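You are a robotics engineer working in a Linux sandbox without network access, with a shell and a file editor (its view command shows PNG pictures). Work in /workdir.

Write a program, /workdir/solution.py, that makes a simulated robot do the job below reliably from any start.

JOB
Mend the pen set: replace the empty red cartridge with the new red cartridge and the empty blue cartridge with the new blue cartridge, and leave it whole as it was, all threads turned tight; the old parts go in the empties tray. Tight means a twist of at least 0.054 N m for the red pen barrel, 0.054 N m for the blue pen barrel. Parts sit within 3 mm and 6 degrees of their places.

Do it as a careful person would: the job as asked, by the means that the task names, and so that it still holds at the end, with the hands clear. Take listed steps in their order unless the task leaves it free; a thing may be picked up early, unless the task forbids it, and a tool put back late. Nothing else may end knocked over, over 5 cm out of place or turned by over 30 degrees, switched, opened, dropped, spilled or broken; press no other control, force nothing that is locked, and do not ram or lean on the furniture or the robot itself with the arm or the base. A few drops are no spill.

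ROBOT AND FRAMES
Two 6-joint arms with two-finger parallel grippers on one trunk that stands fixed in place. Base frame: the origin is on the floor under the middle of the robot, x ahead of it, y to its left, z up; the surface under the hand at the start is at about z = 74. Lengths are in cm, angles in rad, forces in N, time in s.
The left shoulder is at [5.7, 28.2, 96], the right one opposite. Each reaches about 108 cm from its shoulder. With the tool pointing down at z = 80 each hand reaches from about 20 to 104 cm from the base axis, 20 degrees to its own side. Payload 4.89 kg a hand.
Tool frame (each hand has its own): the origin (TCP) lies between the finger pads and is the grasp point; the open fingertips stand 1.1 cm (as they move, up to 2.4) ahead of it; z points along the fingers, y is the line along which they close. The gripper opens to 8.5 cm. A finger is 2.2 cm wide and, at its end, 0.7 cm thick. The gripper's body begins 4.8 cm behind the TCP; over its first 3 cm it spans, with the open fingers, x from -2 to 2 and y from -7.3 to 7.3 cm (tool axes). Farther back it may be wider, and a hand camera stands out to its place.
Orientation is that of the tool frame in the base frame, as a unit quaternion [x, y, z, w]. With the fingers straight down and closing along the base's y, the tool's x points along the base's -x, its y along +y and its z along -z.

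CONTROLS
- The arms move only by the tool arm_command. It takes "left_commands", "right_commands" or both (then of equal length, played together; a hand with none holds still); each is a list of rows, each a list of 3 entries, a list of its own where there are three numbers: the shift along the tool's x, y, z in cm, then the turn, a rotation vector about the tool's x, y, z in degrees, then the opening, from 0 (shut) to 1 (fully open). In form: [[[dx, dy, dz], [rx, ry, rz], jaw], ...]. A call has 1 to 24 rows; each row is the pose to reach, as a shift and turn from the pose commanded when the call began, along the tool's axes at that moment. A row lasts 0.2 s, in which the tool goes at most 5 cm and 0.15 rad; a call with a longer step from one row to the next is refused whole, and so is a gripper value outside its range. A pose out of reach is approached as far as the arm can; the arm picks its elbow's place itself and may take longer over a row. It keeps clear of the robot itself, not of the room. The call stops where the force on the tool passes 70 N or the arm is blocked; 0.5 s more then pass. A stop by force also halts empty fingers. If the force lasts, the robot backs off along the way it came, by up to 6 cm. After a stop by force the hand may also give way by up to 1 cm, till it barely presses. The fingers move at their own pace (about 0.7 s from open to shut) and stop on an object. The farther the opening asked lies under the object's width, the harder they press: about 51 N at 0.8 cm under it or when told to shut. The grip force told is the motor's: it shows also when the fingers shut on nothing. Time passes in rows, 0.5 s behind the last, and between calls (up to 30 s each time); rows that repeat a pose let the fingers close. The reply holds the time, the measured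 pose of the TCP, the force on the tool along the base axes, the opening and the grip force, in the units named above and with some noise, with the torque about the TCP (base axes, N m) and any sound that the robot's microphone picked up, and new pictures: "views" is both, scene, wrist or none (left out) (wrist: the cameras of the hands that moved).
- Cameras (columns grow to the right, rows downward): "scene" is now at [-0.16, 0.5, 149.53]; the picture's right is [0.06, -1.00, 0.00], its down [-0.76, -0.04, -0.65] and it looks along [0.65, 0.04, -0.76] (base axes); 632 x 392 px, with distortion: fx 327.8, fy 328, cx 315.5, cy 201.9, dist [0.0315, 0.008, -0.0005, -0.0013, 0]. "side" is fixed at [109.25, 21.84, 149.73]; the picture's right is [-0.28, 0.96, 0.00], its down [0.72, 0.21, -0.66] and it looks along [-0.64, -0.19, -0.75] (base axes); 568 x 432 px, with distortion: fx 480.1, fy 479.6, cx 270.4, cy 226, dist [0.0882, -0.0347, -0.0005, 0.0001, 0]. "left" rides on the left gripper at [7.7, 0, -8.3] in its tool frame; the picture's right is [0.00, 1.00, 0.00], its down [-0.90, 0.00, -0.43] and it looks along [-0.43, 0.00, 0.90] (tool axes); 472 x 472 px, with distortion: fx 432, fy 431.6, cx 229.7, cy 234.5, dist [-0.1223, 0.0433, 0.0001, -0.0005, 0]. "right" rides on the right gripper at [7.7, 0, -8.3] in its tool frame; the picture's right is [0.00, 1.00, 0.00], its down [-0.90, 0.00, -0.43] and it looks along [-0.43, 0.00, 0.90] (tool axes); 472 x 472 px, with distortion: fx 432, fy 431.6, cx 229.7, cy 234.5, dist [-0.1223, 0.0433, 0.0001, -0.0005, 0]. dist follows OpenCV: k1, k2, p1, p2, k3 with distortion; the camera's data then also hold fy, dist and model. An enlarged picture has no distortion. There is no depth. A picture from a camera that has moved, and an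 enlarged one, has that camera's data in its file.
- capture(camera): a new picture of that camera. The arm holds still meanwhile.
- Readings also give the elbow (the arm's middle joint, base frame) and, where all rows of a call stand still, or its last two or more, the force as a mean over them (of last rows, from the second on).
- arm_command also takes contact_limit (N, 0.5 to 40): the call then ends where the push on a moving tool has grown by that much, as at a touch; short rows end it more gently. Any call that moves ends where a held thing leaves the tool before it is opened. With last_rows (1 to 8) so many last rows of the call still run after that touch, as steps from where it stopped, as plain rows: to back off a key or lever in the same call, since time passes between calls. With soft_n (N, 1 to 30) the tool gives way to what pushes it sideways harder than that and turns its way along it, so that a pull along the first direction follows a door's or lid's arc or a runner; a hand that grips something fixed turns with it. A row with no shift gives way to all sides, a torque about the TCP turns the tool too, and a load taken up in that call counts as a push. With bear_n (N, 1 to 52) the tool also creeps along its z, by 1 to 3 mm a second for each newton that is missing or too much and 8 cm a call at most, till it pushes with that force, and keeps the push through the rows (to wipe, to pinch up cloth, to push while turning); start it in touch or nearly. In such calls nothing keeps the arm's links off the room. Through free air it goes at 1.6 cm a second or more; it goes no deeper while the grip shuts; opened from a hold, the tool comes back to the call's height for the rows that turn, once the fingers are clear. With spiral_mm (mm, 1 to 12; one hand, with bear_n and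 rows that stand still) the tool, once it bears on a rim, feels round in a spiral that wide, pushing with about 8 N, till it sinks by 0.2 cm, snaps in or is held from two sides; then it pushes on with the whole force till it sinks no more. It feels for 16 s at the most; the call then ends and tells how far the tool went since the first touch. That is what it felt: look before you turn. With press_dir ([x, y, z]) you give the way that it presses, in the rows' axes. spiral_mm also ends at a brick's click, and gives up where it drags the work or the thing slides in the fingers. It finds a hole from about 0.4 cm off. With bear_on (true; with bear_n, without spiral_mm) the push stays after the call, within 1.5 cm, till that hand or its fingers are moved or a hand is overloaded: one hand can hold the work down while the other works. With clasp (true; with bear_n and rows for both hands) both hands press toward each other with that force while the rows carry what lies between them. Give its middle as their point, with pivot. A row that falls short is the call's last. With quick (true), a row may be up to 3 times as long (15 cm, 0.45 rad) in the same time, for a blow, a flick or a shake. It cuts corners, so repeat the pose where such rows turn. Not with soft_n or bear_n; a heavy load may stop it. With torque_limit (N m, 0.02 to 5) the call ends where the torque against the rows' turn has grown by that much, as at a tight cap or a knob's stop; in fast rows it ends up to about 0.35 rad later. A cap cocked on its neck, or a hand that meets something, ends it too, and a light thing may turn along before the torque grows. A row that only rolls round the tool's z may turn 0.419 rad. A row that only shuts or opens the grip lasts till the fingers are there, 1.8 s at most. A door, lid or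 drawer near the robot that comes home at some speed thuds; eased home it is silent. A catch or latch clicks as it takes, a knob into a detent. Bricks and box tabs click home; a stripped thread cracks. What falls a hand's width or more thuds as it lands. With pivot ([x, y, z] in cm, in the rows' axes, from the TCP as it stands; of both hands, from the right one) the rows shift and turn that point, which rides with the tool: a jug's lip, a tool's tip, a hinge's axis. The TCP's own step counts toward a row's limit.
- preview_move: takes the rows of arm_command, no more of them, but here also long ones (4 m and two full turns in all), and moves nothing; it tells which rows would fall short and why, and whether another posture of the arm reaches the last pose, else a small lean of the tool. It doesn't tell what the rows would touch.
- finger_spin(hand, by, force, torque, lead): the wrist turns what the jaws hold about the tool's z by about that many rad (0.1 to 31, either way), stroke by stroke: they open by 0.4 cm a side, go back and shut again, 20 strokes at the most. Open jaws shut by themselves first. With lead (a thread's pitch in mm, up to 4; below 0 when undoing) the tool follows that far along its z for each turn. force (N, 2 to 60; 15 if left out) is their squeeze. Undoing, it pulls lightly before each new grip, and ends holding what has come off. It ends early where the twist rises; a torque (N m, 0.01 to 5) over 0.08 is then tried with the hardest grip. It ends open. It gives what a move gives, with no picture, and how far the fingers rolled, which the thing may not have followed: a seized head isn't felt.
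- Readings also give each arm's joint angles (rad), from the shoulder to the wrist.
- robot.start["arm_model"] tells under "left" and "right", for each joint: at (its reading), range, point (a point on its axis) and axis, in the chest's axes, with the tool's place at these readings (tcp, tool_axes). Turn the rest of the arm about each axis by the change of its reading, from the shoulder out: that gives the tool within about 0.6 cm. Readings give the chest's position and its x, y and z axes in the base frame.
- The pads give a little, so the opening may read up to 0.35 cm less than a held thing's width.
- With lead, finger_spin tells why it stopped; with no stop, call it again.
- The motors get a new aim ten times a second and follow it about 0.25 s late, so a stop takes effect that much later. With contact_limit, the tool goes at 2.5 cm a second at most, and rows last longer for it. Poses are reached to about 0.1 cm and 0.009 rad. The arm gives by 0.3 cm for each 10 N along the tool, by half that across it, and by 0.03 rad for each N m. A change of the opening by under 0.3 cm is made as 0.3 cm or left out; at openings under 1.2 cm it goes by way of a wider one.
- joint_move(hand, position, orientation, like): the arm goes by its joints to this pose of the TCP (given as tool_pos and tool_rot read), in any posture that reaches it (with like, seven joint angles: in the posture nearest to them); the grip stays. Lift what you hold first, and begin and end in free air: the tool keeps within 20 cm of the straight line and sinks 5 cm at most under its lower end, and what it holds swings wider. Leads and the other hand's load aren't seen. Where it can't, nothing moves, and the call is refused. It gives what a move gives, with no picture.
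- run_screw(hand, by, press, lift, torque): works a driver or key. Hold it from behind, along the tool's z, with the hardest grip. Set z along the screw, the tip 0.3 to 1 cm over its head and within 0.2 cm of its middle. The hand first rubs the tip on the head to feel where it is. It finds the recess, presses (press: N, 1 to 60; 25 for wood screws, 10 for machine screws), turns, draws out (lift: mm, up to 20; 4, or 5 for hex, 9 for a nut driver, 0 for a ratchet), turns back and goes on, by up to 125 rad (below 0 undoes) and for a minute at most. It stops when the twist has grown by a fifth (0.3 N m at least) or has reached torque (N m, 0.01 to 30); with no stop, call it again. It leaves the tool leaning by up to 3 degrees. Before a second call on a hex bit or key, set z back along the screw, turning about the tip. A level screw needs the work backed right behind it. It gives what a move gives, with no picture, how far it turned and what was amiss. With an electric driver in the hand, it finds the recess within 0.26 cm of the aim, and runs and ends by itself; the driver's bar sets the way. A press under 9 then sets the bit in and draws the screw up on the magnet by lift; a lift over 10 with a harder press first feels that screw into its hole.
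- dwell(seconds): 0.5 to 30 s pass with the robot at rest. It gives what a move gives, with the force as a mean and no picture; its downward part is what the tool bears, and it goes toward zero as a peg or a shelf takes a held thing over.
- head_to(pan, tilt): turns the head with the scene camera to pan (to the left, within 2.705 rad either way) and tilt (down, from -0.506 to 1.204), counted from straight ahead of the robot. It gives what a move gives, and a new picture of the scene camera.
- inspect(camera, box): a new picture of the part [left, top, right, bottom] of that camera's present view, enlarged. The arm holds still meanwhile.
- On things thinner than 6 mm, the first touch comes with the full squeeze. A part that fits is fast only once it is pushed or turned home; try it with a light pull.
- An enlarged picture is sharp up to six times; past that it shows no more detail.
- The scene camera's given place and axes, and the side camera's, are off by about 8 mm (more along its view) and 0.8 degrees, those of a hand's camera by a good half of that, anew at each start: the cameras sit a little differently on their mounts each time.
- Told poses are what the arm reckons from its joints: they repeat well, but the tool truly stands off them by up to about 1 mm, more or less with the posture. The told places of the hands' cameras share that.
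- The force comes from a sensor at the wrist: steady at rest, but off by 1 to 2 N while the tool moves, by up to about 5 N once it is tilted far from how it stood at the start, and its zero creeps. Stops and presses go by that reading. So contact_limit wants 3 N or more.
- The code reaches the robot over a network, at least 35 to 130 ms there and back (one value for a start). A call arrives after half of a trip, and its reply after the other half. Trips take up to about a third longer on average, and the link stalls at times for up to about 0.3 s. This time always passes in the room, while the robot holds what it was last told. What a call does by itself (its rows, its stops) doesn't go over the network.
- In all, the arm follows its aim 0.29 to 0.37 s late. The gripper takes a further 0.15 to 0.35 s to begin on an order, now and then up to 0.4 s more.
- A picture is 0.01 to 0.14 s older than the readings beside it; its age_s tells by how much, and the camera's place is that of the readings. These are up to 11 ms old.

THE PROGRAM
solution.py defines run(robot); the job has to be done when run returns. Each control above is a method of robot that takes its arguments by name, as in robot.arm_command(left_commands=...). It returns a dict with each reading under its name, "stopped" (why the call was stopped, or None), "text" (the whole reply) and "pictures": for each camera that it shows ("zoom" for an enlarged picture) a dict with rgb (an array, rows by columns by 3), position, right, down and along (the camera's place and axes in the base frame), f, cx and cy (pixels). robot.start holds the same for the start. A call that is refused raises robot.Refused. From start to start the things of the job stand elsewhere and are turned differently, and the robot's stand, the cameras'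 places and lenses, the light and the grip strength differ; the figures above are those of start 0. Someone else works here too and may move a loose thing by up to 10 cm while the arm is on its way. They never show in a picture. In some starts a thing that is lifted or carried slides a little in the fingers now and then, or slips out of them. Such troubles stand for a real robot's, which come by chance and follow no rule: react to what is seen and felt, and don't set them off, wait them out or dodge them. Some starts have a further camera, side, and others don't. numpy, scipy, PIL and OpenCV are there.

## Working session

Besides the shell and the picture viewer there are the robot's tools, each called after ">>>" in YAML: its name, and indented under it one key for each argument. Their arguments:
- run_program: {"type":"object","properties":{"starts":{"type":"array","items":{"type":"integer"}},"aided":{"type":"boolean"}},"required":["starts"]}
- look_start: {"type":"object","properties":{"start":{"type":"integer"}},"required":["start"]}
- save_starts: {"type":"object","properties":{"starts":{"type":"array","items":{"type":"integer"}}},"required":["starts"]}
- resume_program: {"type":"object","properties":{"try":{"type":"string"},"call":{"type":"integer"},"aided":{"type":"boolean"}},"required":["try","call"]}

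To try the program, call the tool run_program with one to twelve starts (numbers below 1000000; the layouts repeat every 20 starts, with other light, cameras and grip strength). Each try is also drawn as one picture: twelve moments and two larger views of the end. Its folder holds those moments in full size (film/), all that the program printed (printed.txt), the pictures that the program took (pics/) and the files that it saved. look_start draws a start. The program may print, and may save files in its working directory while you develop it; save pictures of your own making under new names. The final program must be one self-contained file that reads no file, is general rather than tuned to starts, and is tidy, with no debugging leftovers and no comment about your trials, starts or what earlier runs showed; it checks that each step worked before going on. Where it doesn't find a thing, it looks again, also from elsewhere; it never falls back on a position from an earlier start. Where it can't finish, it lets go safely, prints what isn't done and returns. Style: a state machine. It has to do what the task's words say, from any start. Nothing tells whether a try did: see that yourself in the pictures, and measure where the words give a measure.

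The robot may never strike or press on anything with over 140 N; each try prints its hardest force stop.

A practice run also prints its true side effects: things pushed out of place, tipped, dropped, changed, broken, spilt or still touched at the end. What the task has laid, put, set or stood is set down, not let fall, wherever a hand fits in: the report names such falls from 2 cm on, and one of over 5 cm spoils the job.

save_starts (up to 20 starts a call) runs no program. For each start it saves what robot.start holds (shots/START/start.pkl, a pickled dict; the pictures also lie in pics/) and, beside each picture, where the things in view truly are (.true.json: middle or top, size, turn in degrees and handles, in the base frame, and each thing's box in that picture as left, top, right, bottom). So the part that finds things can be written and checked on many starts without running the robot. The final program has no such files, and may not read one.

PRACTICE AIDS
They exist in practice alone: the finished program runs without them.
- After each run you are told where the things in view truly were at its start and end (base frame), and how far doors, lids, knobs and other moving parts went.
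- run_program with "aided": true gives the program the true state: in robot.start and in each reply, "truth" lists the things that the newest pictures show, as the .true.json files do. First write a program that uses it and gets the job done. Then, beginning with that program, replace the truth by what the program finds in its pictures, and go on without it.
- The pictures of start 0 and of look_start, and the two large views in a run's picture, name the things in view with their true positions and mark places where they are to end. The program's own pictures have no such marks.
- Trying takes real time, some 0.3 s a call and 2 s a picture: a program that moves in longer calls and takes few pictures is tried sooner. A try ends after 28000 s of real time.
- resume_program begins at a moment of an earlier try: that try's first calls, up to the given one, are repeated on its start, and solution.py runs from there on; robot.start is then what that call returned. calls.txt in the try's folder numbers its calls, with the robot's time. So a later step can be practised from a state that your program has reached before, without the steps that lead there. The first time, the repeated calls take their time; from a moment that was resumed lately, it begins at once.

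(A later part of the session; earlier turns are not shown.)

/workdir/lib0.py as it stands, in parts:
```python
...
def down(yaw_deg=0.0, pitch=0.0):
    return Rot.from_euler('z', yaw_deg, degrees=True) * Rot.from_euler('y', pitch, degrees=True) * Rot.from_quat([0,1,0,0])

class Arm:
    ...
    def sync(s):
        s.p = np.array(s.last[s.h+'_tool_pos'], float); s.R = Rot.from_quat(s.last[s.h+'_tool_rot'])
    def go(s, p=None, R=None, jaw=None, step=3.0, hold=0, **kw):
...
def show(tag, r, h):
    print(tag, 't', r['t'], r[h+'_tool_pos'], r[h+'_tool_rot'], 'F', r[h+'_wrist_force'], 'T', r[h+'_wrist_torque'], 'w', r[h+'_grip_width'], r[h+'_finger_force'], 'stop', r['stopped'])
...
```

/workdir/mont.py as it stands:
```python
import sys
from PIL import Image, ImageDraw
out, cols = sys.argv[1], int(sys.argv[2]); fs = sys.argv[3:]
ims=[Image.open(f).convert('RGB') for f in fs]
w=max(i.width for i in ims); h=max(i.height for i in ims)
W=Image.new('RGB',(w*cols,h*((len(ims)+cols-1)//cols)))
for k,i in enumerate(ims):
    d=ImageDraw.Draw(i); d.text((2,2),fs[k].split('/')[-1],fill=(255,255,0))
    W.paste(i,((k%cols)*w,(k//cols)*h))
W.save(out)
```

View /workdir/v/a.png

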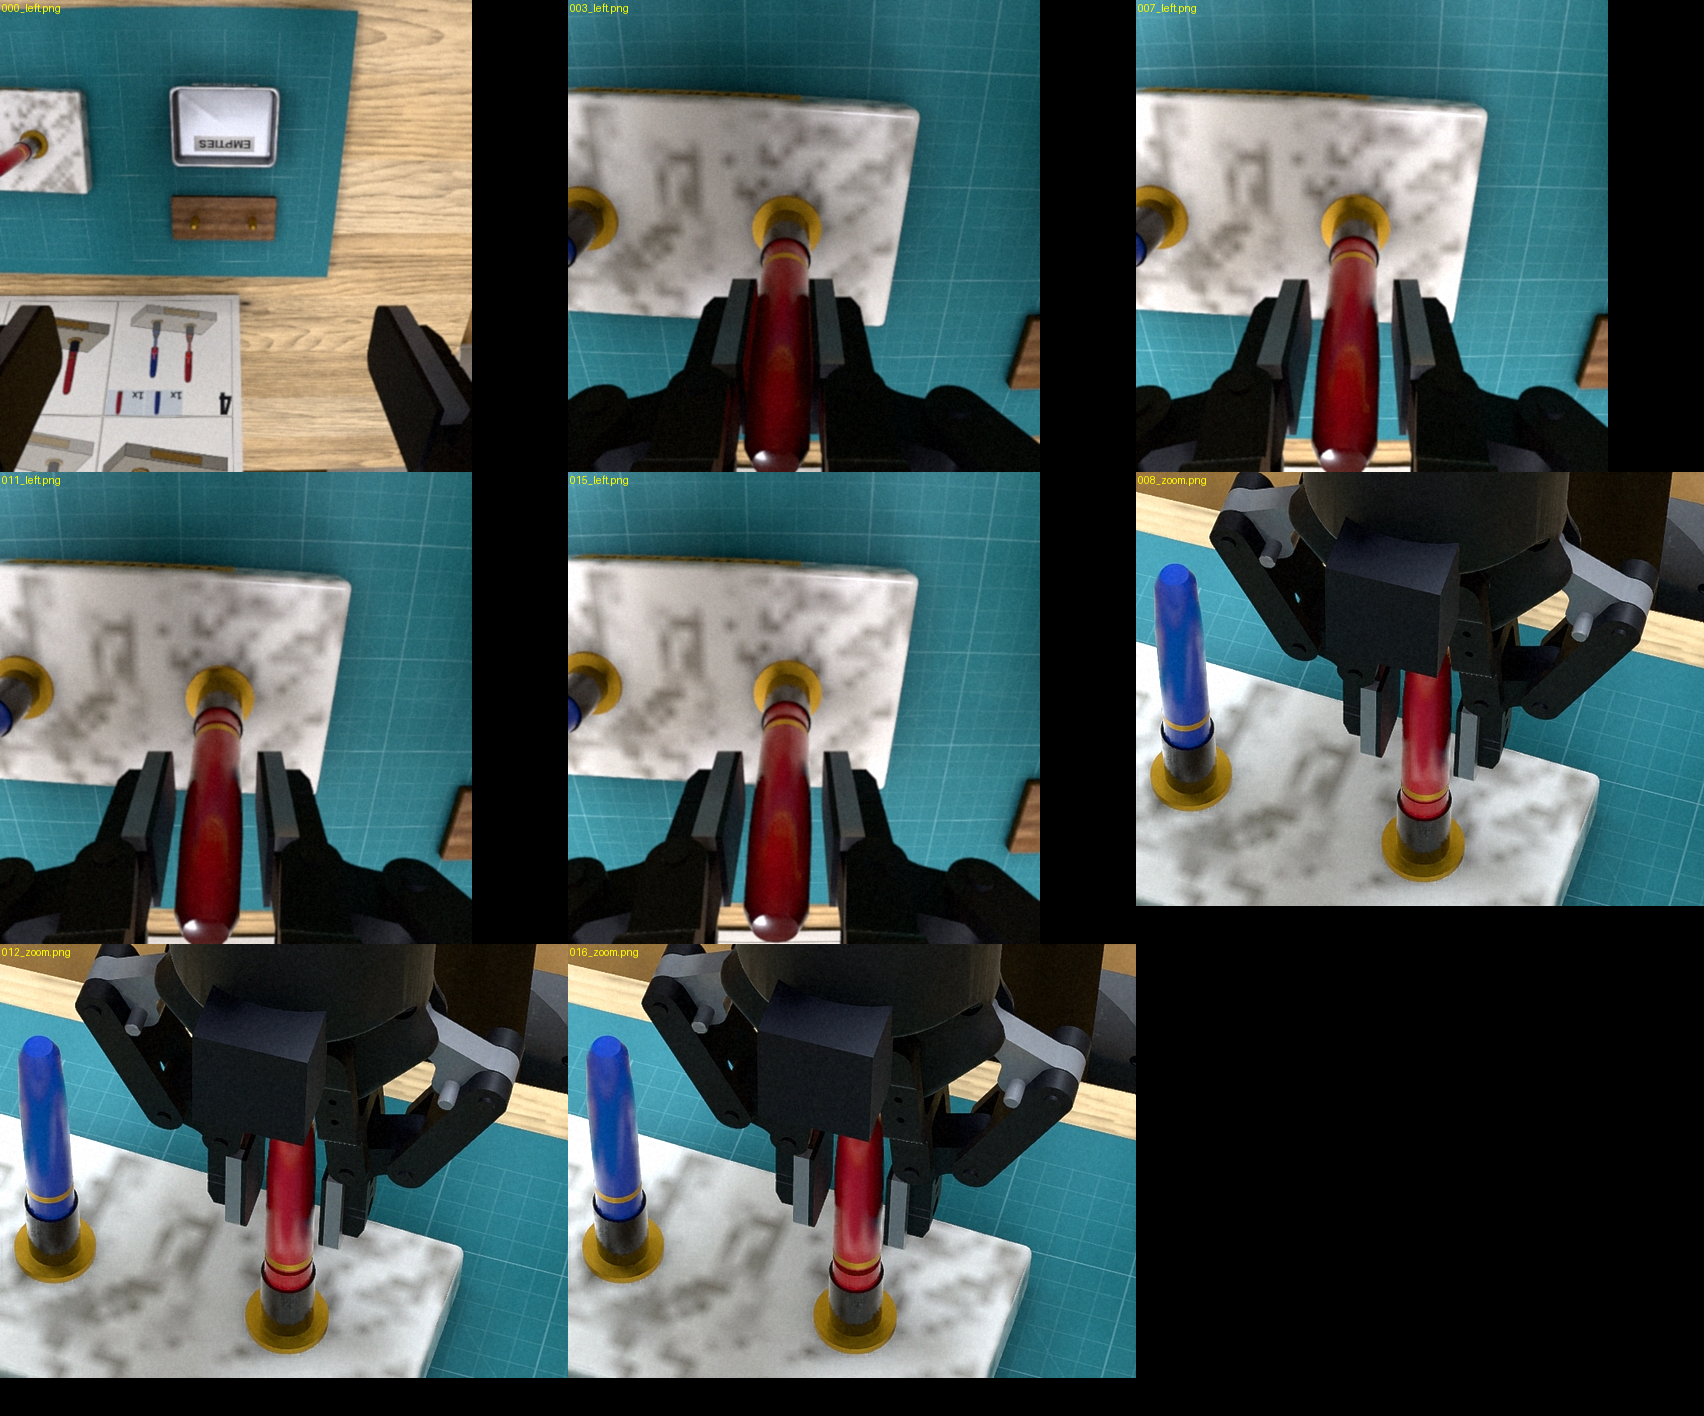

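```bash
cd /workdir; cat lib0.py > solution.py; cat >> solution.py <<'E'
import time
def tr(r, *names):
    for t in r['truth']:
        if any(n in t['name'] for n in names): print('   ', t)
def brief(r):
    return ' | '.join(l for l in r['text'].split('\n') if not l.startswith(('right_','chest','head','left_elbow','left_joint')))
def run(robot):
    L = Arm(robot,'left'); R = Arm(robot,'right')
    t0=time.time()
    r = robot.finger_spin(hand='left', by=-20, force=25, lead=-1.0); L.last=r; L.sync()
    print(brief(r), time.time()-t0); print([k for k in r])
    r = robot.capture(camera='left'); tr(r,'red')
    r = robot.inspect(camera='side', box=[240,220,320,300])
E
```

```text
(no output)
```

>>> resume_program:
  try: "003_start0"
  call: 12
  aided: true

```text
start 0: the program ran to its end; ended at 135 s after 3 calls; force stops 0; side effects: tp barrel red is still touched; picture: runs/004_start0/film.png
truly, at the start (base frame, cm): pen stand middle [60.7, 5.0, 77.3], turned -93.0 degrees; red nib section middle [60.9, 9.2, 79.3], turned -93.0 degrees; red cartridge middle [61.3, -17.0, 77.1], turned -91.0 degrees; red pen barrel middle [60.9, 9.2, 84.2], turned -93.0 degrees; blue nib section middle [60.5, 0.8, 79.3], turned -93.0 degrees; blue cartridge middle [65.8, -9.1, 77.1], turned -91.0 degrees; blue pen barrel middle [60.5, 0.8, 84.2], turned -93.0 degrees; empties tray top [59.6, 27.5, 75.2], turned -91.0 degrees; black cartridge middle [61.4, -13.0, 77.1], turned -91.0 degrees; green cartridge middle [61.4, -9.0, 77.1], turned -91.0 degrees; cartridge holder middle [63.6, -13.0, 75.6], turned -91.0 degrees; empties tray middle [59.6, 27.5, 76.0], turned -91.0 degrees; teal work mat middle [62.8, 7.5, 74.4], turned -91.0 degrees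; barrel rest middle [69.6, 27.4, 76.2], turned -91.0 degrees; tester pen leaflet middle [89.7, 8.3, 87.3], turned -89.0 degrees
truly, at the end (base frame, cm): pen stand middle [60.7, 5.0, 77.3], turned -93.0 degrees; red nib section middle [60.9, 9.2, 79.3], turned -93.0 degrees; red cartridge middle [61.3, -17.0, 77.1], turned -91.0 degrees; red pen barrel middle [60.9, 9.2, 85.0], turned 23.0 degrees; blue nib section middle [60.5, 0.8, 79.3], turned -93.0 degrees; blue cartridge middle [65.8, -9.1, 77.1], turned -91.0 degrees; blue pen barrel middle [60.5, 0.8, 84.2], turned -93.0 degrees; empties tray top [59.6, 27.5, 75.2], turned -91.0 degrees; teal work mat middle [62.8, 7.5, 74.4], turned -91.0 degrees; green cartridge middle [61.4, -9.0, 77.1], turned -91.0 degrees; empties tray middle [59.6, 27.5, 76.0], turned -91.0 degrees; barrel rest middle [69.6, 27.4, 76.2], turned -91.0 degrees; black cartridge middle [61.4, -13.0, 77.1], turned -91.0 degrees; cartridge holder middle [63.6, -13.1, 75.6], turned -91.0 degrees; tester pen leaflet middle [89.7, 8.3, 87.3], turned -89.0 degrees
t: 134.5 | left_tool_pos: [60.89, 9.32, 85.87] | left_tool_rot: [0.906, -0.422, 0.003, 0.001] | left_wrist_force: [0.3, -0.2, -0.4] | left_wrist_torque: [0.03, 0.02, 0.01] | left_grip_width: 1.49 | left_finger_force: 50.8 | fingers rolled: -2.269 | strokes: 2 | stopped: it has come off its thread and is still held 16.72535014152527
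['stopped', 'text', 't', 'left_tool_pos', 'left_tool_rot', 'left_wrist_force', 'left_wrist_torque', 'left_grip_width', 'left_finger_force', 'left_joint angles', 'left_elbow', 'right_tool_pos', 'right_tool_rot', 'right_wrist_force', 'right_wrist_torque', 'right_grip_width', 'right_finger_force', 'right_joint angles', 'right_elbow', 'chest position', 'chest axes', 'head pan, tilt', 'fingers rolled', 'strokes', 'truth', 'pictures']
    {'name': 'red nib section', 'centre': [60.9, 9.2, 79.3], 'size': [1.6, 1.5, 4.1], 'yaw': -93.0, 'tilt': 0, 'foot_top_z': [77.2, 81.3]}
    {'name': 'red cartridge', 'centre': [61.3, -17.0, 77.1], 'size': [0.7, 0.7, 3.8], 'yaw': -91.0, 'tilt': 0, 'foot_top_z': [75.2, 79.0]}
    {'name': 'red pen barrel', 'centre': [60.9, 9.2, 85.0], 'size': [1.6, 1.5, 7.2], 'yaw': 23.0, 'tilt': 1, 'foot_top_z': [81.4, 88.7]}
```

```bash
cd /workdir; ls runs; cat runs/004*/printed.txt
```

```text
002_start0
003_start0
004_start0
t: 134.5 | left_tool_pos: [60.89, 9.32, 85.87] | left_tool_rot: [0.906, -0.422, 0.003, 0.001] | left_wrist_force: [0.3, -0.2, -0.4] | left_wrist_torque: [0.03, 0.02, 0.01] | left_grip_width: 1.49 | left_finger_force: 50.8 | fingers rolled: -2.269 | strokes: 2 | stopped: it has come off its thread and is still held 16.72535014152527
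['stopped', 'text', 't', 'left_tool_pos', 'left_tool_rot', 'left_wrist_force', 'left_wrist_torque', 'left_grip_width', 'left_finger_force', 'left_joint angles', 'left_elbow', 'right_tool_pos', 'right_tool_rot', 'right_wrist_force', 'right_wrist_torque', 'right_grip_width', 'right_finger_force', 'right_joint angles', 'right_elbow', 'chest position', 'chest axes', 'head pan, tilt', 'fingers rolled', 'strokes', 'truth', 'pictures']
    {'name': 'red nib section', 'centre': [60.9, 9.2, 79.3], 'size': [1.6, 1.5, 4.1], 'yaw': -93.0, 'tilt': 0, 'foot_top_z': [77.2, 81.3]}
    {'name': 'red cartridge', 'centre': [61.3, -17.0, 77.1], 'size': [0.7, 0.7, 3.8], 'yaw': -91.0, 'tilt': 0, 'foot_top_z': [75.2, 79.0]}
    {'name': 'red pen barrel', 'centre': [60.9, 9.2, 85.0], 'size': [1.6, 1.5, 7.2], 'yaw': 23.0, 'tilt': 1, 'foot_top_z': [81.4, 88.7]}
```

```bash
cd /workdir; cat runs/004_start0/calls.txt; cat >> lib0.py <<'E'
import time
def tr(r, *names):
    for t in r['truth']:
        if any(n in t['name'] for n in names): print('   ', t)
def brief(r, h='left'):
    o = 'right' if h=='left' else 'left'
    return ' | '.join(l for l in r['text'].split('\n') if not l.startswith((o,'chest','head',h+'_elbow',h+'_joint')))
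E
cat lib0.py > solution.py; cat >> solution.py <<'E'
def run(robot):
    L = Arm(robot,'left'); R = Arm(robot,'right'); L.jaw=0
    r = L.go(L.p+[0,0,2], step=0.5); show('up', r, 'left')
    r = L.go(L.p+[0,0,5], step=1); show('up', r, 'left')
    r = L.go(R=down(0), views='wrist'); show('up', r, 'left'); tr(r,'red')
    r = robot.inspect(camera='left', box=[150,100,310,330])
    r = robot.inspect(camera='side', box=[240,220,320,300]); tr(r,'red')
    r = L.go([60,35,96]); show('away', r, 'left')
    r = R.go([60.9,9.2,95], jaw=0.4, views='wrist'); show('r', r, 'right'); tr(r,'red')
    r = R.go([60.9,9.2,88], jaw=0.3, views='wrist'); show('r', r, 'right'); tr(r,'red')
    r = robot.inspect(camera='right', box=[170,170,290,290])
    r = robot.inspect(camera='scene', box=[275,170,335,215])
E
```

```text
1 2.4 s arm_command
2 3.9 s arm_command
3 6.8 s arm_command
4 45.6 s finger_spin
5 45.8 s capture
6 45.9 s inspect
7 85.1 s finger_spin
8 85.1 s capture
9 85.2 s inspect
10 125.2 s finger_spin
11 125.2 s capture
12 125.3 s inspect
13 134.5 s finger_spin
14 134.5 s capture
15 134.6 s inspect
```

>>> resume_program:
  try: "004_start0"
  call: 13
  aided: true

```text
start 0: the program ran to its end; ended at 149 s after 10 calls; force stops 0; side effects: tp barrel red is still touched; picture: runs/005_start0/film.png
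truly, at the start (base frame, cm): pen stand middle [60.7, 5.0, 77.3], turned -93.0 degrees; red nib section middle [60.9, 9.2, 79.3], turned -93.0 degrees; red cartridge middle [61.3, -17.0, 77.1], turned -91.0 degrees; red pen barrel middle [60.9, 9.2, 84.2], turned -93.0 degrees; blue nib section middle [60.5, 0.8, 79.3], turned -93.0 degrees; blue cartridge middle [65.8, -9.1, 77.1], turned -91.0 degrees; blue pen barrel middle [60.5, 0.8, 84.2], turned -93.0 degrees; empties tray top [59.6, 27.5, 75.2], turned -91.0 degrees; black cartridge middle [61.4, -13.0, 77.1], turned -91.0 degrees; green cartridge middle [61.4, -9.0, 77.1], turned -91.0 degrees; cartridge holder middle [63.6, -13.0, 75.6], turned -91.0 degrees; empties tray middle [59.6, 27.5, 76.0], turned -91.0 degrees; teal work mat middle [62.8, 7.5, 74.4], turned -91.0 degrees; barrel rest middle [69.6, 27.4, 76.2], turned -91.0 degrees; tester pen leaflet middle [89.7, 8.3, 87.3], turned -89.0 degrees
truly, at the end (base frame, cm): pen stand middle [60.7, 5.0, 77.3], turned -93.0 degrees; red nib section middle [60.9, 9.2, 79.3], turned -93.0 degrees; red cartridge middle [61.3, -17.0, 77.1], turned -91.0 degrees; red pen barrel middle [59.8, 34.9, 95.2], turned -107.0 degrees; blue nib section middle [60.5, 0.8, 79.3], turned -93.0 degrees; blue cartridge middle [65.8, -9.1, 77.1], turned -91.0 degrees; blue pen barrel middle [60.5, 0.8, 84.2], turned -93.0 degrees; empty red cartridge middle [60.9, 9.2, 82.0], turned -93.0 degrees; empties tray top [59.6, 27.5, 75.2], turned -91.0 degrees; teal work mat middle [62.8, 7.5, 74.4], turned -91.0 degrees; green cartridge middle [61.4, -9.0, 77.1], turned -91.0 degrees; empties tray middle [59.6, 27.5, 76.0], turned -91.0 degrees; barrel rest middle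 [69.6, 27.4, 76.2], turned -91.0 degrees; black cartridge middle [61.4, -13.0, 77.1], turned -91.0 degrees; cartridge holder middle [63.6, -13.1, 75.6], turned -91.0 degrees; tester pen leaflet middle [89.7, 8.3, 87.3], turned -89.0 degrees
ilt': 0, 'foot_top_z': [77.2, 81.3]}
    {'name': 'red cartridge', 'centre': [61.3, -17.0, 77.1], 'size': [0.7, 0.7, 3.8], 'yaw': -91.0, 'tilt': 0, 'foot_top_z': [75.2, 79.0]}
    {'name': 'red pen barrel', 'centre': [60.8, 9.2, 92.1], 'size': [1.6, 1.5, 7.2], 'yaw': -107.0, 'tilt': 1, 'foot_top_z': [88.5, 95.7]}
    {'name': 'empty red cartridge', 'centre': [60.9, 9.2, 82.0], 'size': [0.7, 0.7, 3.8], 'yaw': -93.0, 'tilt': 0, 'foot_top_z': [80.1, 83.9]}
    {'name': 'red nib section', 'centre': [60.9, 9.2, 79.3], 'size': [1.6, 1.5, 4.1], 'yaw': -93.0, 'tilt': 0, 'foot_top_z': [77.2, 81.3]}
    {'name': 'red cartridge', 'centre': [61.3, -17.0, 77.1], 'size': [0.7, 0.7, 3.8], 'yaw': -91.0, 'tilt': 0, 'foot_top_z': [75.2, 79.0]}
    {'name': 'red pen barrel', 'centre': [60.8, 9.2, 92.1], 'size': [1.6, 1.5, 7.2], 'yaw': -107.0, 'tilt': 1, 'foot_top_z': [88.5, 95.7]}
    {'name': 'empty red cartridge', 'centre': [60.9, 9.2, 82.0], 'size': [0.7, 0.7, 3.8], 'yaw': -93.0, 'tilt': 0, 'foot_top_z': [80.1, 83.9]}
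away t 144.8 [59.9, 35.01, 96.07] [0.0, 1.0, 0.0, -0.001] F [0.8, -0.1, 0.7] T [0.03, 0.09, 0.02] w 1.49 51.3 stop None
r t 147.4 [60.87, 9.24, 95.02] [0.0, 1.0, -0.002, -0.001] F [-0.4, -0.2, 0.0] T [0.01, -0.07, -0.01] w 3.35 0.1 stop None
    {'name': 'red nib section', 'centre': [60.9, 9.2, 79.3], 'size': [1.6, 1.5, 4.1], 'yaw': -93.0, 'tilt': 0, 'foot_top_z': [77.2, 81.3]}
    {'name': 'red cartridge', 'centre': [61.3, -17.0, 77.1], 'size': [0.7, 0.7, 3.8], 'yaw': -91.0, 'tilt': 0, 'foot_top_z': [75.2, 79.0]}
    {'name': 'red pen barrel', 'centre': [59.8, 34.9, 95.2], 'size': [1.6, 1.5, 7.2], 'yaw': -107.0, 'tilt': 1, 'foot_top_z': [91.6, 98.8]}
    {'name': 'empty red cartridge', 'centre': [60.9, 9.2, 82.0], 'size': [0.7, 0.7, 3.8], 'yaw': -93.0, 'tilt': 0, 'foot_top_z': [80.1, 83.9]}
r t 148.7 [60.9, 9.28, 87.97] [0.0, 1.0, -0.001, -0.001] F [0.1, -0.3, 0.2] T [0.02, 0.02, 0.01] w 2.57 0.1 stop None
    {'name': 'red nib section', 'centre': [60.9, 9.2, 79.3], 'size': [1.6, 1.5, 4.1], 'yaw': -93.0, 'tilt': 0, 'foot_top_z': [77.2, 81.3]}
    {'name': 'red cartridge', 'centre': [61.3, -17.0, 77.1], 'size': [0.7, 0.7, 3.8], 'yaw': -91.0, 'tilt': 0, 'foot_top_z': [75.2, 79.0]}
    {'name': 'red pen barrel', 'centre': [59.8, 34.9, 95.2], 'size': [1.6, 1.5, 7.2], 'yaw': -107.0, 'tilt': 1, 'foot_top_z': [91.6, 98.8]}
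    {'name': 'empty red cartridge', 'centre': [60.9, 9.2, 82.0], 'size': [0.7, 0.7, 3.8], 'yaw': -93.0, 'tilt': 0, 'foot_top_z': [80.1, 83.9]}
```

```bash
cd /workdir; cat runs/005*/printed.txt; P=runs/005_start0/pics; ls $P;  python3 mont.py v/a.png 3 $(ls $P/*.png | grep -v 000_)
```

```text
up t 136.0 [60.9, 9.31, 87.9] [0.906, -0.423, 0.003, 0.001] F [-0.4, 0.1, 0.1] T [0.0, -0.07, 0.0] w 1.49 50.6 stop None
up t 137.8 [60.85, 9.32, 92.91] [0.906, -0.423, 0.003, 0.001] F [0.0, -0.3, -0.1] T [0.04, 0.0, 0.0] w 1.49 50.7 stop None
up t 142.1 [60.89, 9.29, 92.95] [-0.001, 1.0, 0.0, -0.001] F [-0.2, 0.6, -1.0] T [-0.08, -0.05, 0.01] w 1.49 50.4 stop None
    {'name': 'red nib section', 'centre': [60.9, 9.2, 79.3], 'size': [1.6, 1.5, 4.1], 'yaw': -93.0, 'tilt': 0, 'foot_top_z': [77.2, 81.3]}
    {'name': 'red cartridge', 'centre': [61.3, -17.0, 77.1], 'size': [0.7, 0.7, 3.8], 'yaw': -91.0, 'tilt': 0, 'foot_top_z': [75.2, 79.0]}
    {'name': 'red pen barrel', 'centre': [60.8, 9.2, 92.1], 'size': [1.6, 1.5, 7.2], 'yaw': -107.0, 'tilt': 1, 'foot_top_z': [88.5, 95.7]}
    {'name': 'empty red cartridge', 'centre': [60.9, 9.2, 82.0], 'size': [0.7, 0.7, 3.8], 'yaw': -93.0, 'tilt': 0, 'foot_top_z': [80.1, 83.9]}
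    {'name': 'red nib section', 'centre': [60.9, 9.2, 79.3], 'size': [1.6, 1.5, 4.1], 'yaw': -93.0, 'tilt': 0, 'foot_top_z': [77.2, 81.3]}
    {'name': 'red cartridge', 'centre': [61.3, -17.0, 77.1], 'size': [0.7, 0.7, 3.8], 'yaw': -91.0, 'tilt': 0, 'foot_top_z': [75.2, 79.0]}
    {'name': 'red pen barrel', 'centre': [60.8, 9.2, 92.1], 'size': [1.6, 1.5, 7.2], 'yaw': -107.0, 'tilt': 1, 'foot_top_z': [88.5, 95.7]}
    {'name': 'empty red cartridge', 'centre': [60.9, 9.2, 82.0], 'size': [0.7, 0.7, 3.8], 'yaw': -93.0, 'tilt': 0, 'foot_top_z': [80.1, 83.9]}
away t 144.8 [59.9, 35.01, 96.07] [0.0, 1.0, 0.0, -0.001] F [0.8, -0.1, 0.7] T [0.03, 0.09, 0.02] w 1.49 51.3 stop None
r t 147.4 [60.87, 9.24, 95.02] [0.0, 1.0, -0.002, -0.001] F [-0.4, -0.2, 0.0] T [0.01, -0.07, -0.01] w 3.35 0.1 stop None
    {'name': 'red nib section', 'centre': [60.9, 9.2, 79.3], 'size': [1.6, 1.5, 4.1], 'yaw': -93.0, 'tilt': 0, 'foot_top_z': [77.2, 81.3]}
    {'name': 'red cartridge', 'centre': [61.3, -17.0, 77.1], 'size': [0.7, 0.7, 3.8], 'yaw': -91.0, 'tilt': 0, 'foot_top_z': [75.2, 79.0]}
    {'name': 'red pen barrel', 'centre': [59.8, 34.9, 95.2], 'size': [1.6, 1.5, 7.2], 'yaw': -107.0, 'tilt': 1, 'foot_top_z': [91.6, 98.8]}
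    {'name': 'empty red cartridge', 'centre': [60.9, 9.2, 82.0], 'size': [0.7, 0.7, 3.8], 'yaw': -93.0, 'tilt': 0, 'foot_top_z': [80.1, 83.9]}
r t 148.7 [60.9, 9.28, 87.97] [0.0, 1.0, -0.001, -0.001] F [0.1, -0.3, 0.2] T [0.02, 0.02, 0.01] w 2.57 0.1 stop None
    {'name': 'red nib section', 'centre': [60.9, 9.2, 79.3], 'size': [1.6, 1.5, 4.1], 'yaw': -93.0, 'tilt': 0, 'foot_top_z': [77.2, 81.3]}
    {'name': 'red cartridge', 'centre': [61.3, -17.0, 77.1], 'size': [0.7, 0.7, 3.8], 'yaw': -91.0, 'tilt': 0, 'foot_top_z': [75.2, 79.0]}
    {'name': 'red pen barrel', 'centre': [59.8, 34.9, 95.2], 'size': [1.6, 1.5, 7.2], 'yaw': -107.0, 'tilt': 1, 'foot_top_z': [91.6, 98.8]}
    {'name': 'empty red cartridge', 'centre': [60.9, 9.2, 82.0], 'size': [0.7, 0.7, 3.8], 'yaw': -93.0, 'tilt': 0, 'foot_top_z': [80.1, 83.9]}
023_left.json
023_left.png
025_zoom.json
025_zoom.png
026_zoom.json
026_zoom.png
028_right.json
028_right.png
029_right.json
029_right.png
030_zoom.json
030_zoom.png
031_zoom.json
031_zoom.png
```

View /workdir/v/a.png

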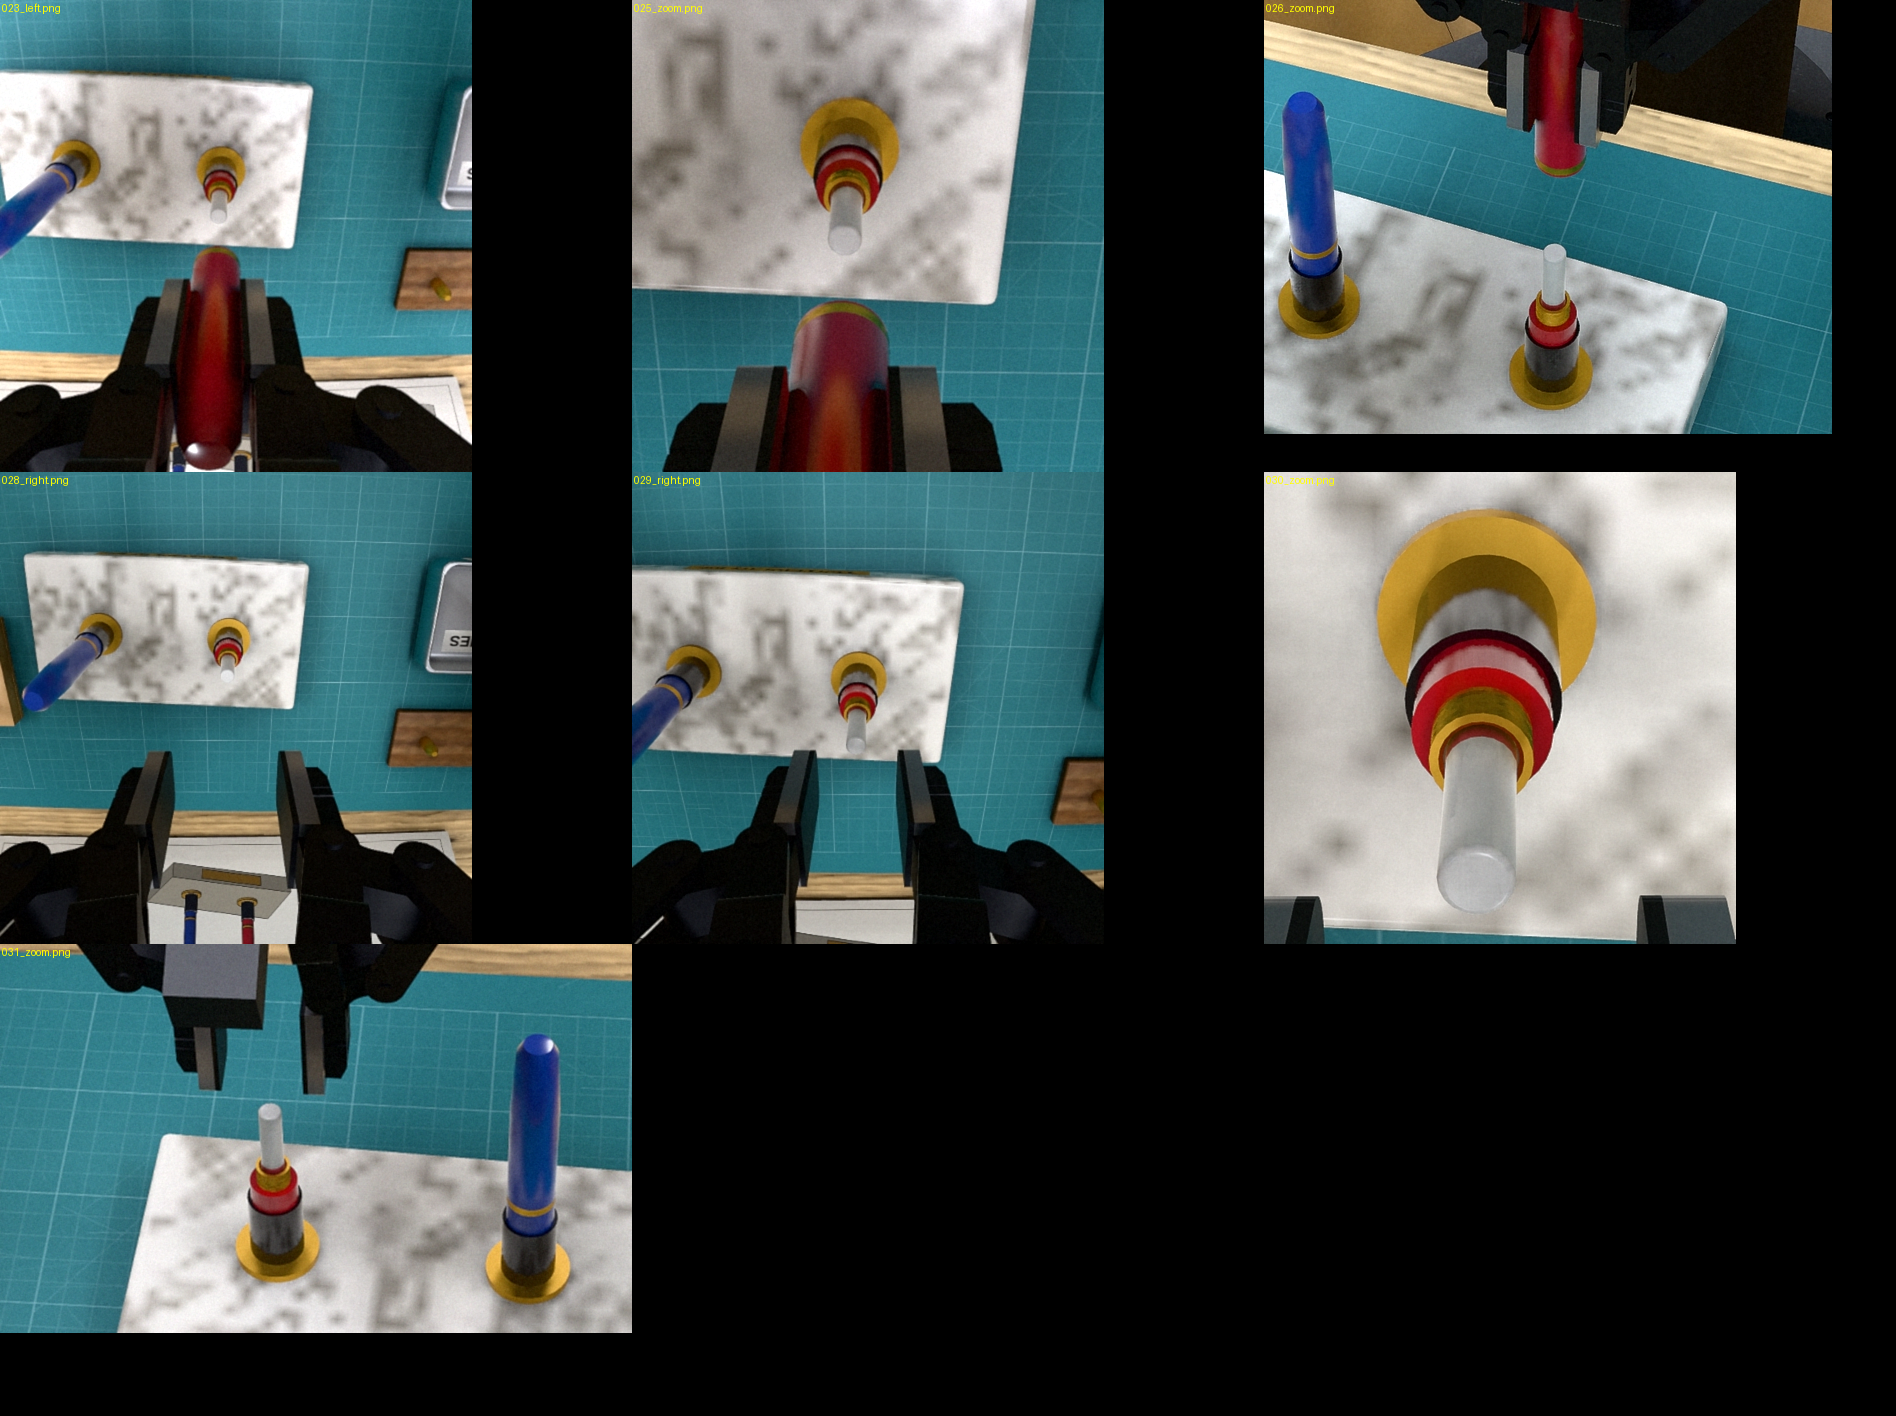

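```bash
cd /workdir; cat lib0.py > solution.py; cat >> solution.py <<'E'
def run(robot):
    R = Arm(robot,'right'); R.R=down(0); R.jaw=0.3
    r = R.go([60.9,9.25,84.2], jaw=0.3, step=1); show('r', r, 'right')
    r = R.go(jaw=0.0, hold=2, views='wrist'); show('grip', r, 'right')
    r = robot.inspect(camera='scene', box=[275,170,335,215])
    for i in range(12):
        r = R.go(R.p+[0,0,0.1], hold=2); show('pull', r, 'right'); print(r.get('right_mean force'), [k for k in r if 'sound' in k])
    r = R.go(R.p+[0,0,3], step=0.5, views='wrist'); show('pull', r, 'right'); tr(r,'red','stand')
    r = robot.inspect(camera='right', box=[170,200,290,320])
    r = robot.inspect(camera='scene', box=[275,170,335,215])
    r = robot.inspect(camera='side', box=[240,220,320,300])
E
```

```text
(no output)
```

>>> resume_program:
  try: "005_start0"
  call: 21
  aided: true

```text
start 0: the program ran to its end; ended at 172 s after 19 calls; force stops 0; side effects: tp dry red is still touched; tp barrel red is still touched; picture: runs/006_start0/film.png
truly, at the start (base frame, cm): pen stand middle [60.7, 5.0, 77.3], turned -93.0 degrees; red nib section middle [60.9, 9.2, 79.3], turned -93.0 degrees; red cartridge middle [61.3, -17.0, 77.1], turned -91.0 degrees; red pen barrel middle [60.9, 9.2, 84.2], turned -93.0 degrees; blue nib section middle [60.5, 0.8, 79.3], turned -93.0 degrees; blue cartridge middle [65.8, -9.1, 77.1], turned -91.0 degrees; blue pen barrel middle [60.5, 0.8, 84.2], turned -93.0 degrees; empties tray top [59.6, 27.5, 75.2], turned -91.0 degrees; black cartridge middle [61.4, -13.0, 77.1], turned -91.0 degrees; green cartridge middle [61.4, -9.0, 77.1], turned -91.0 degrees; cartridge holder middle [63.6, -13.0, 75.6], turned -91.0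 degrees; empties tray middle [59.6, 27.5, 76.0], turned -91.0 degrees; teal work mat middle [62.8, 7.5, 74.4], turned -91.0 degrees; barrel rest middle [69.6, 27.4, 76.2], turned -91.0 degrees; tester pen leaflet middle [89.7, 8.3, 87.3], turned -89.0 degrees
truly, at the end (base frame, cm): pen stand middle [60.8, 6.2, 80.0], turned -93.0 degrees; red nib section middle [61.0, 9.7, 83.0], turned -93.0 degrees; red cartridge middle [61.3, -17.0, 77.1], turned -91.0 degrees; red pen barrel middle [59.9, 34.9, 95.2], turned -107.0 degrees; blue nib section middle [60.5, 1.6, 80.7], turned -93.0 degrees; blue cartridge middle [65.8, -9.1, 77.1], turned -91.0 degrees; blue pen barrel middle [60.4, 0.3, 85.5], turned -93.0 degrees; empty red cartridge middle [60.9, 9.2, 86.2], turned -93.0 degrees; empties tray top [59.6, 27.5, 75.2], turned -91.0 degrees; teal work mat middle [62.8, 7.5, 74.4], turned -91.0 degrees; green cartridge middle [61.4, -9.0, 77.1], turned -91.0 degrees; empties tray middle [59.6, 27.5, 76.0], turned -91.0 degrees; barrel rest middle [69.6, 27.4, 76.2], turned -91.0 degrees; black cartridge middle [61.4, -13.0, 77.1], turned -91.0 degrees; cartridge holder middle [63.6, -13.0, 75.6], turned -91.0 degrees; tester pen leaflet middle [89.7, 8.3, 87.3], turned -89.0 degrees
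-0.01, 0.24, -0.24] []
pull t 156.0 [60.92, 9.17, 84.28] [0.0, 1.0, -0.001, -0.001] F [-0.4, -0.3, -4.9] T [-0.05, -0.01, 0.0] w 0.73 50.5 stop None
[-0.14, -0.1, -4.57] []
pull t 157.3 [60.91, 9.16, 84.32] [0.0, 1.0, -0.001, -0.001] F [-0.7, -0.7, -4.9] T [-0.03, -0.03, 0.0] w 0.73 50.2 stop None
[-0.46, -0.69, -4.92] []
pull t 158.7 [60.91, 9.18, 84.43] [0.0, 1.0, -0.002, -0.001] F [-0.3, -2.2, -8.6] T [-0.1, -0.04, 0.0] w 0.73 50.1 stop None
[-0.37, -1.89, -6.98] []
pull t 160.0 [60.94, 9.16, 84.56] [0.0, 1.0, -0.002, -0.001] F [-0.1, -1.7, -8.5] T [-0.08, 0.02, 0.0] w 0.73 50.4 stop None
[-0.2, -2.07, -8.61] []
pull t 161.4 [60.94, 9.24, 84.68] [0.0, 1.0, -0.002, -0.001] F [-0.4, -2.3, -9.1] T [-0.06, -0.05, -0.01] w 0.73 50.7 stop None
[-0.31, -2.28, -9.02] []
pull t 162.8 [60.94, 9.22, 84.72] [0.0, 1.0, -0.001, -0.001] F [-0.5, -1.5, -8.8] T [0.01, -0.02, -0.01] w 0.73 50.4 stop None
[-0.49, -1.51, -8.74] []
pull t 164.1 [60.92, 9.15, 84.8] [0.0, 1.0, -0.002, -0.001] F [-0.5, -2.0, -9.0] T [-0.06, -0.05, -0.02] w 0.73 50.4 stop None
[-0.61, -1.81, -9.08] []
pull t 165.4 [60.95, 9.21, 84.95] [0.0, 1.0, -0.002, -0.001] F [-0.3, -2.0, -9.3] T [-0.03, -0.03, 0.0] w 0.73 50.3 stop None
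[-0.41, -2.08, -9.25] []
pull t 166.8 [60.92, 9.17, 85.05] [0.0, 1.0, -0.001, -0.001] F [-0.3, -1.8, -9.1] T [-0.02, -0.01, 0.0] w 0.73 50.3 stop None
[-0.26, -1.87, -9.25] []
pull t 168.2 [60.95, 9.13, 85.15] [0.0, 1.0, -0.001, -0.001] F [-0.3, -1.9, -9.2] T [0.01, -0.03, 0.0] w 0.73 50.3 stop None
[-0.27, -1.86, -9.35] []
pull t 169.5 [60.95, 9.13, 85.15] [0.0, 1.0, -0.001, -0.001] F [-0.2, -1.8, -9.2] T [0.0, -0.02, 0.0] w 0.73 50.6 stop None
[-0.18, -1.83, -9.24] []
pull t 171.5 [60.92, 9.19, 88.49] [0.0, 1.0, 0.0, 0.0] F [-0.1, 0.0, -11.3] T [0.32, -0.05, -0.01] w 0.73 50.6 stop None
    {'name': 'pen stand', 'centre': [60.7, 6.0, 80.3], 'size': [18.0, 10.0, 5.0], 'yaw': -93.0, 'tilt': 13, 'foot_top_z': [75.7, 84.8]}
    {'name': 'red nib section', 'centre': [61.0, 9.6, 83.1], 'size': [1.6, 1.5, 4.1], 'yaw': -93.0, 'tilt': 13, 'foot_top_z': [81.0, 85.3]}
    {'name': 'red cartridge', 'centre': [61.3, -17.0, 77.1], 'size': [0.7, 0.7, 3.8], 'yaw': -91.0, 'tilt': 0, 'foot_top_z': [75.2, 79.0]}
    {'name': 'red pen barrel', 'centre': [59.9, 34.9, 95.2], 'size': [1.6, 1.5, 7.2], 'yaw': -107.0, 'tilt': 1, 'foot_top_z': [91.5, 98.8]}
    {'name': 'empty red cartridge', 'centre': [60.9, 9.2, 86.2], 'size': [0.7, 0.7, 3.8], 'yaw': -93.0, 'tilt': 1, 'foot_top_z': [84.3, 88.1]}
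```

```bash
cd /workdir; cat runs/006*/printed.txt; P=runs/006_start0/pics; python3 mont.py v/a.png 3 $(ls $P/*.png | grep -v 000_)
```

```text
r t 150.3 [60.92, 9.18, 84.25] [0.0, 1.0, -0.001, -0.001] F [-0.4, 0.2, 0.3] T [-0.04, -0.04, 0.0] w 2.57 0.1 stop None
grip t 152.2 [60.92, 9.18, 84.24] [0.0, 1.0, -0.001, -0.001] F [0.1, 0.1, 0.4] T [-0.01, 0.02, 0.0] w 0.73 50.1 stop None
pull t 154.6 [60.92, 9.18, 84.24] [0.0, 1.0, -0.001, -0.001] F [0.0, 0.3, -2.5] T [-0.01, -0.03, 0.0] w 0.73 50.7 stop None
[-0.01, 0.24, -0.24] []
pull t 156.0 [60.92, 9.17, 84.28] [0.0, 1.0, -0.001, -0.001] F [-0.4, -0.3, -4.9] T [-0.05, -0.01, 0.0] w 0.73 50.5 stop None
[-0.14, -0.1, -4.57] []
pull t 157.3 [60.91, 9.16, 84.32] [0.0, 1.0, -0.001, -0.001] F [-0.7, -0.7, -4.9] T [-0.03, -0.03, 0.0] w 0.73 50.2 stop None
[-0.46, -0.69, -4.92] []
pull t 158.7 [60.91, 9.18, 84.43] [0.0, 1.0, -0.002, -0.001] F [-0.3, -2.2, -8.6] T [-0.1, -0.04, 0.0] w 0.73 50.1 stop None
[-0.37, -1.89, -6.98] []
pull t 160.0 [60.94, 9.16, 84.56] [0.0, 1.0, -0.002, -0.001] F [-0.1, -1.7, -8.5] T [-0.08, 0.02, 0.0] w 0.73 50.4 stop None
[-0.2, -2.07, -8.61] []
pull t 161.4 [60.94, 9.24, 84.68] [0.0, 1.0, -0.002, -0.001] F [-0.4, -2.3, -9.1] T [-0.06, -0.05, -0.01] w 0.73 50.7 stop None
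[-0.31, -2.28, -9.02] []
pull t 162.8 [60.94, 9.22, 84.72] [0.0, 1.0, -0.001, -0.001] F [-0.5, -1.5, -8.8] T [0.01, -0.02, -0.01] w 0.73 50.4 stop None
[-0.49, -1.51, -8.74] []
pull t 164.1 [60.92, 9.15, 84.8] [0.0, 1.0, -0.002, -0.001] F [-0.5, -2.0, -9.0] T [-0.06, -0.05, -0.02] w 0.73 50.4 stop None
[-0.61, -1.81, -9.08] []
pull t 165.4 [60.95, 9.21, 84.95] [0.0, 1.0, -0.002, -0.001] F [-0.3, -2.0, -9.3] T [-0.03, -0.03, 0.0] w 0.73 50.3 stop None
[-0.41, -2.08, -9.25] []
pull t 166.8 [60.92, 9.17, 85.05] [0.0, 1.0, -0.001, -0.001] F [-0.3, -1.8, -9.1] T [-0.02, -0.01, 0.0] w 0.73 50.3 stop None
[-0.26, -1.87, -9.25] []
pull t 168.2 [60.95, 9.13, 85.15] [0.0, 1.0, -0.001, -0.001] F [-0.3, -1.9, -9.2] T [0.01, -0.03, 0.0] w 0.73 50.3 stop None
[-0.27, -1.86, -9.35] []
pull t 169.5 [60.95, 9.13, 85.15] [0.0, 1.0, -0.001, -0.001] F [-0.2, -1.8, -9.2] T [0.0, -0.02, 0.0] w 0.73 50.6 stop None
[-0.18, -1.83, -9.24] []
pull t 171.5 [60.92, 9.19, 88.49] [0.0, 1.0, 0.0, 0.0] F [-0.1, 0.0, -11.3] T [0.32, -0.05, -0.01] w 0.73 50.6 stop None
    {'name': 'pen stand', 'centre': [60.7, 6.0, 80.3], 'size': [18.0, 10.0, 5.0], 'yaw': -93.0, 'tilt': 13, 'foot_top_z': [75.7, 84.8]}
    {'name': 'red nib section', 'centre': [61.0, 9.6, 83.1], 'size': [1.6, 1.5, 4.1], 'yaw': -93.0, 'tilt': 13, 'foot_top_z': [81.0, 85.3]}
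    {'name': 'red cartridge', 'centre': [61.3, -17.0, 77.1], 'size': [0.7, 0.7, 3.8], 'yaw': -91.0, 'tilt': 0, 'foot_top_z': [75.2, 79.0]}
    {'name': 'red pen barrel', 'centre': [59.9, 34.9, 95.2], 'size': [1.6, 1.5, 7.2], 'yaw': -107.0, 'tilt': 1, 'foot_top_z': [91.5, 98.8]}
    {'name': 'empty red cartridge', 'centre': [60.9, 9.2, 86.2], 'size': [0.7, 0.7, 3.8], 'yaw': -93.0, 'tilt': 1, 'foot_top_z': [84.3, 88.1]}
```

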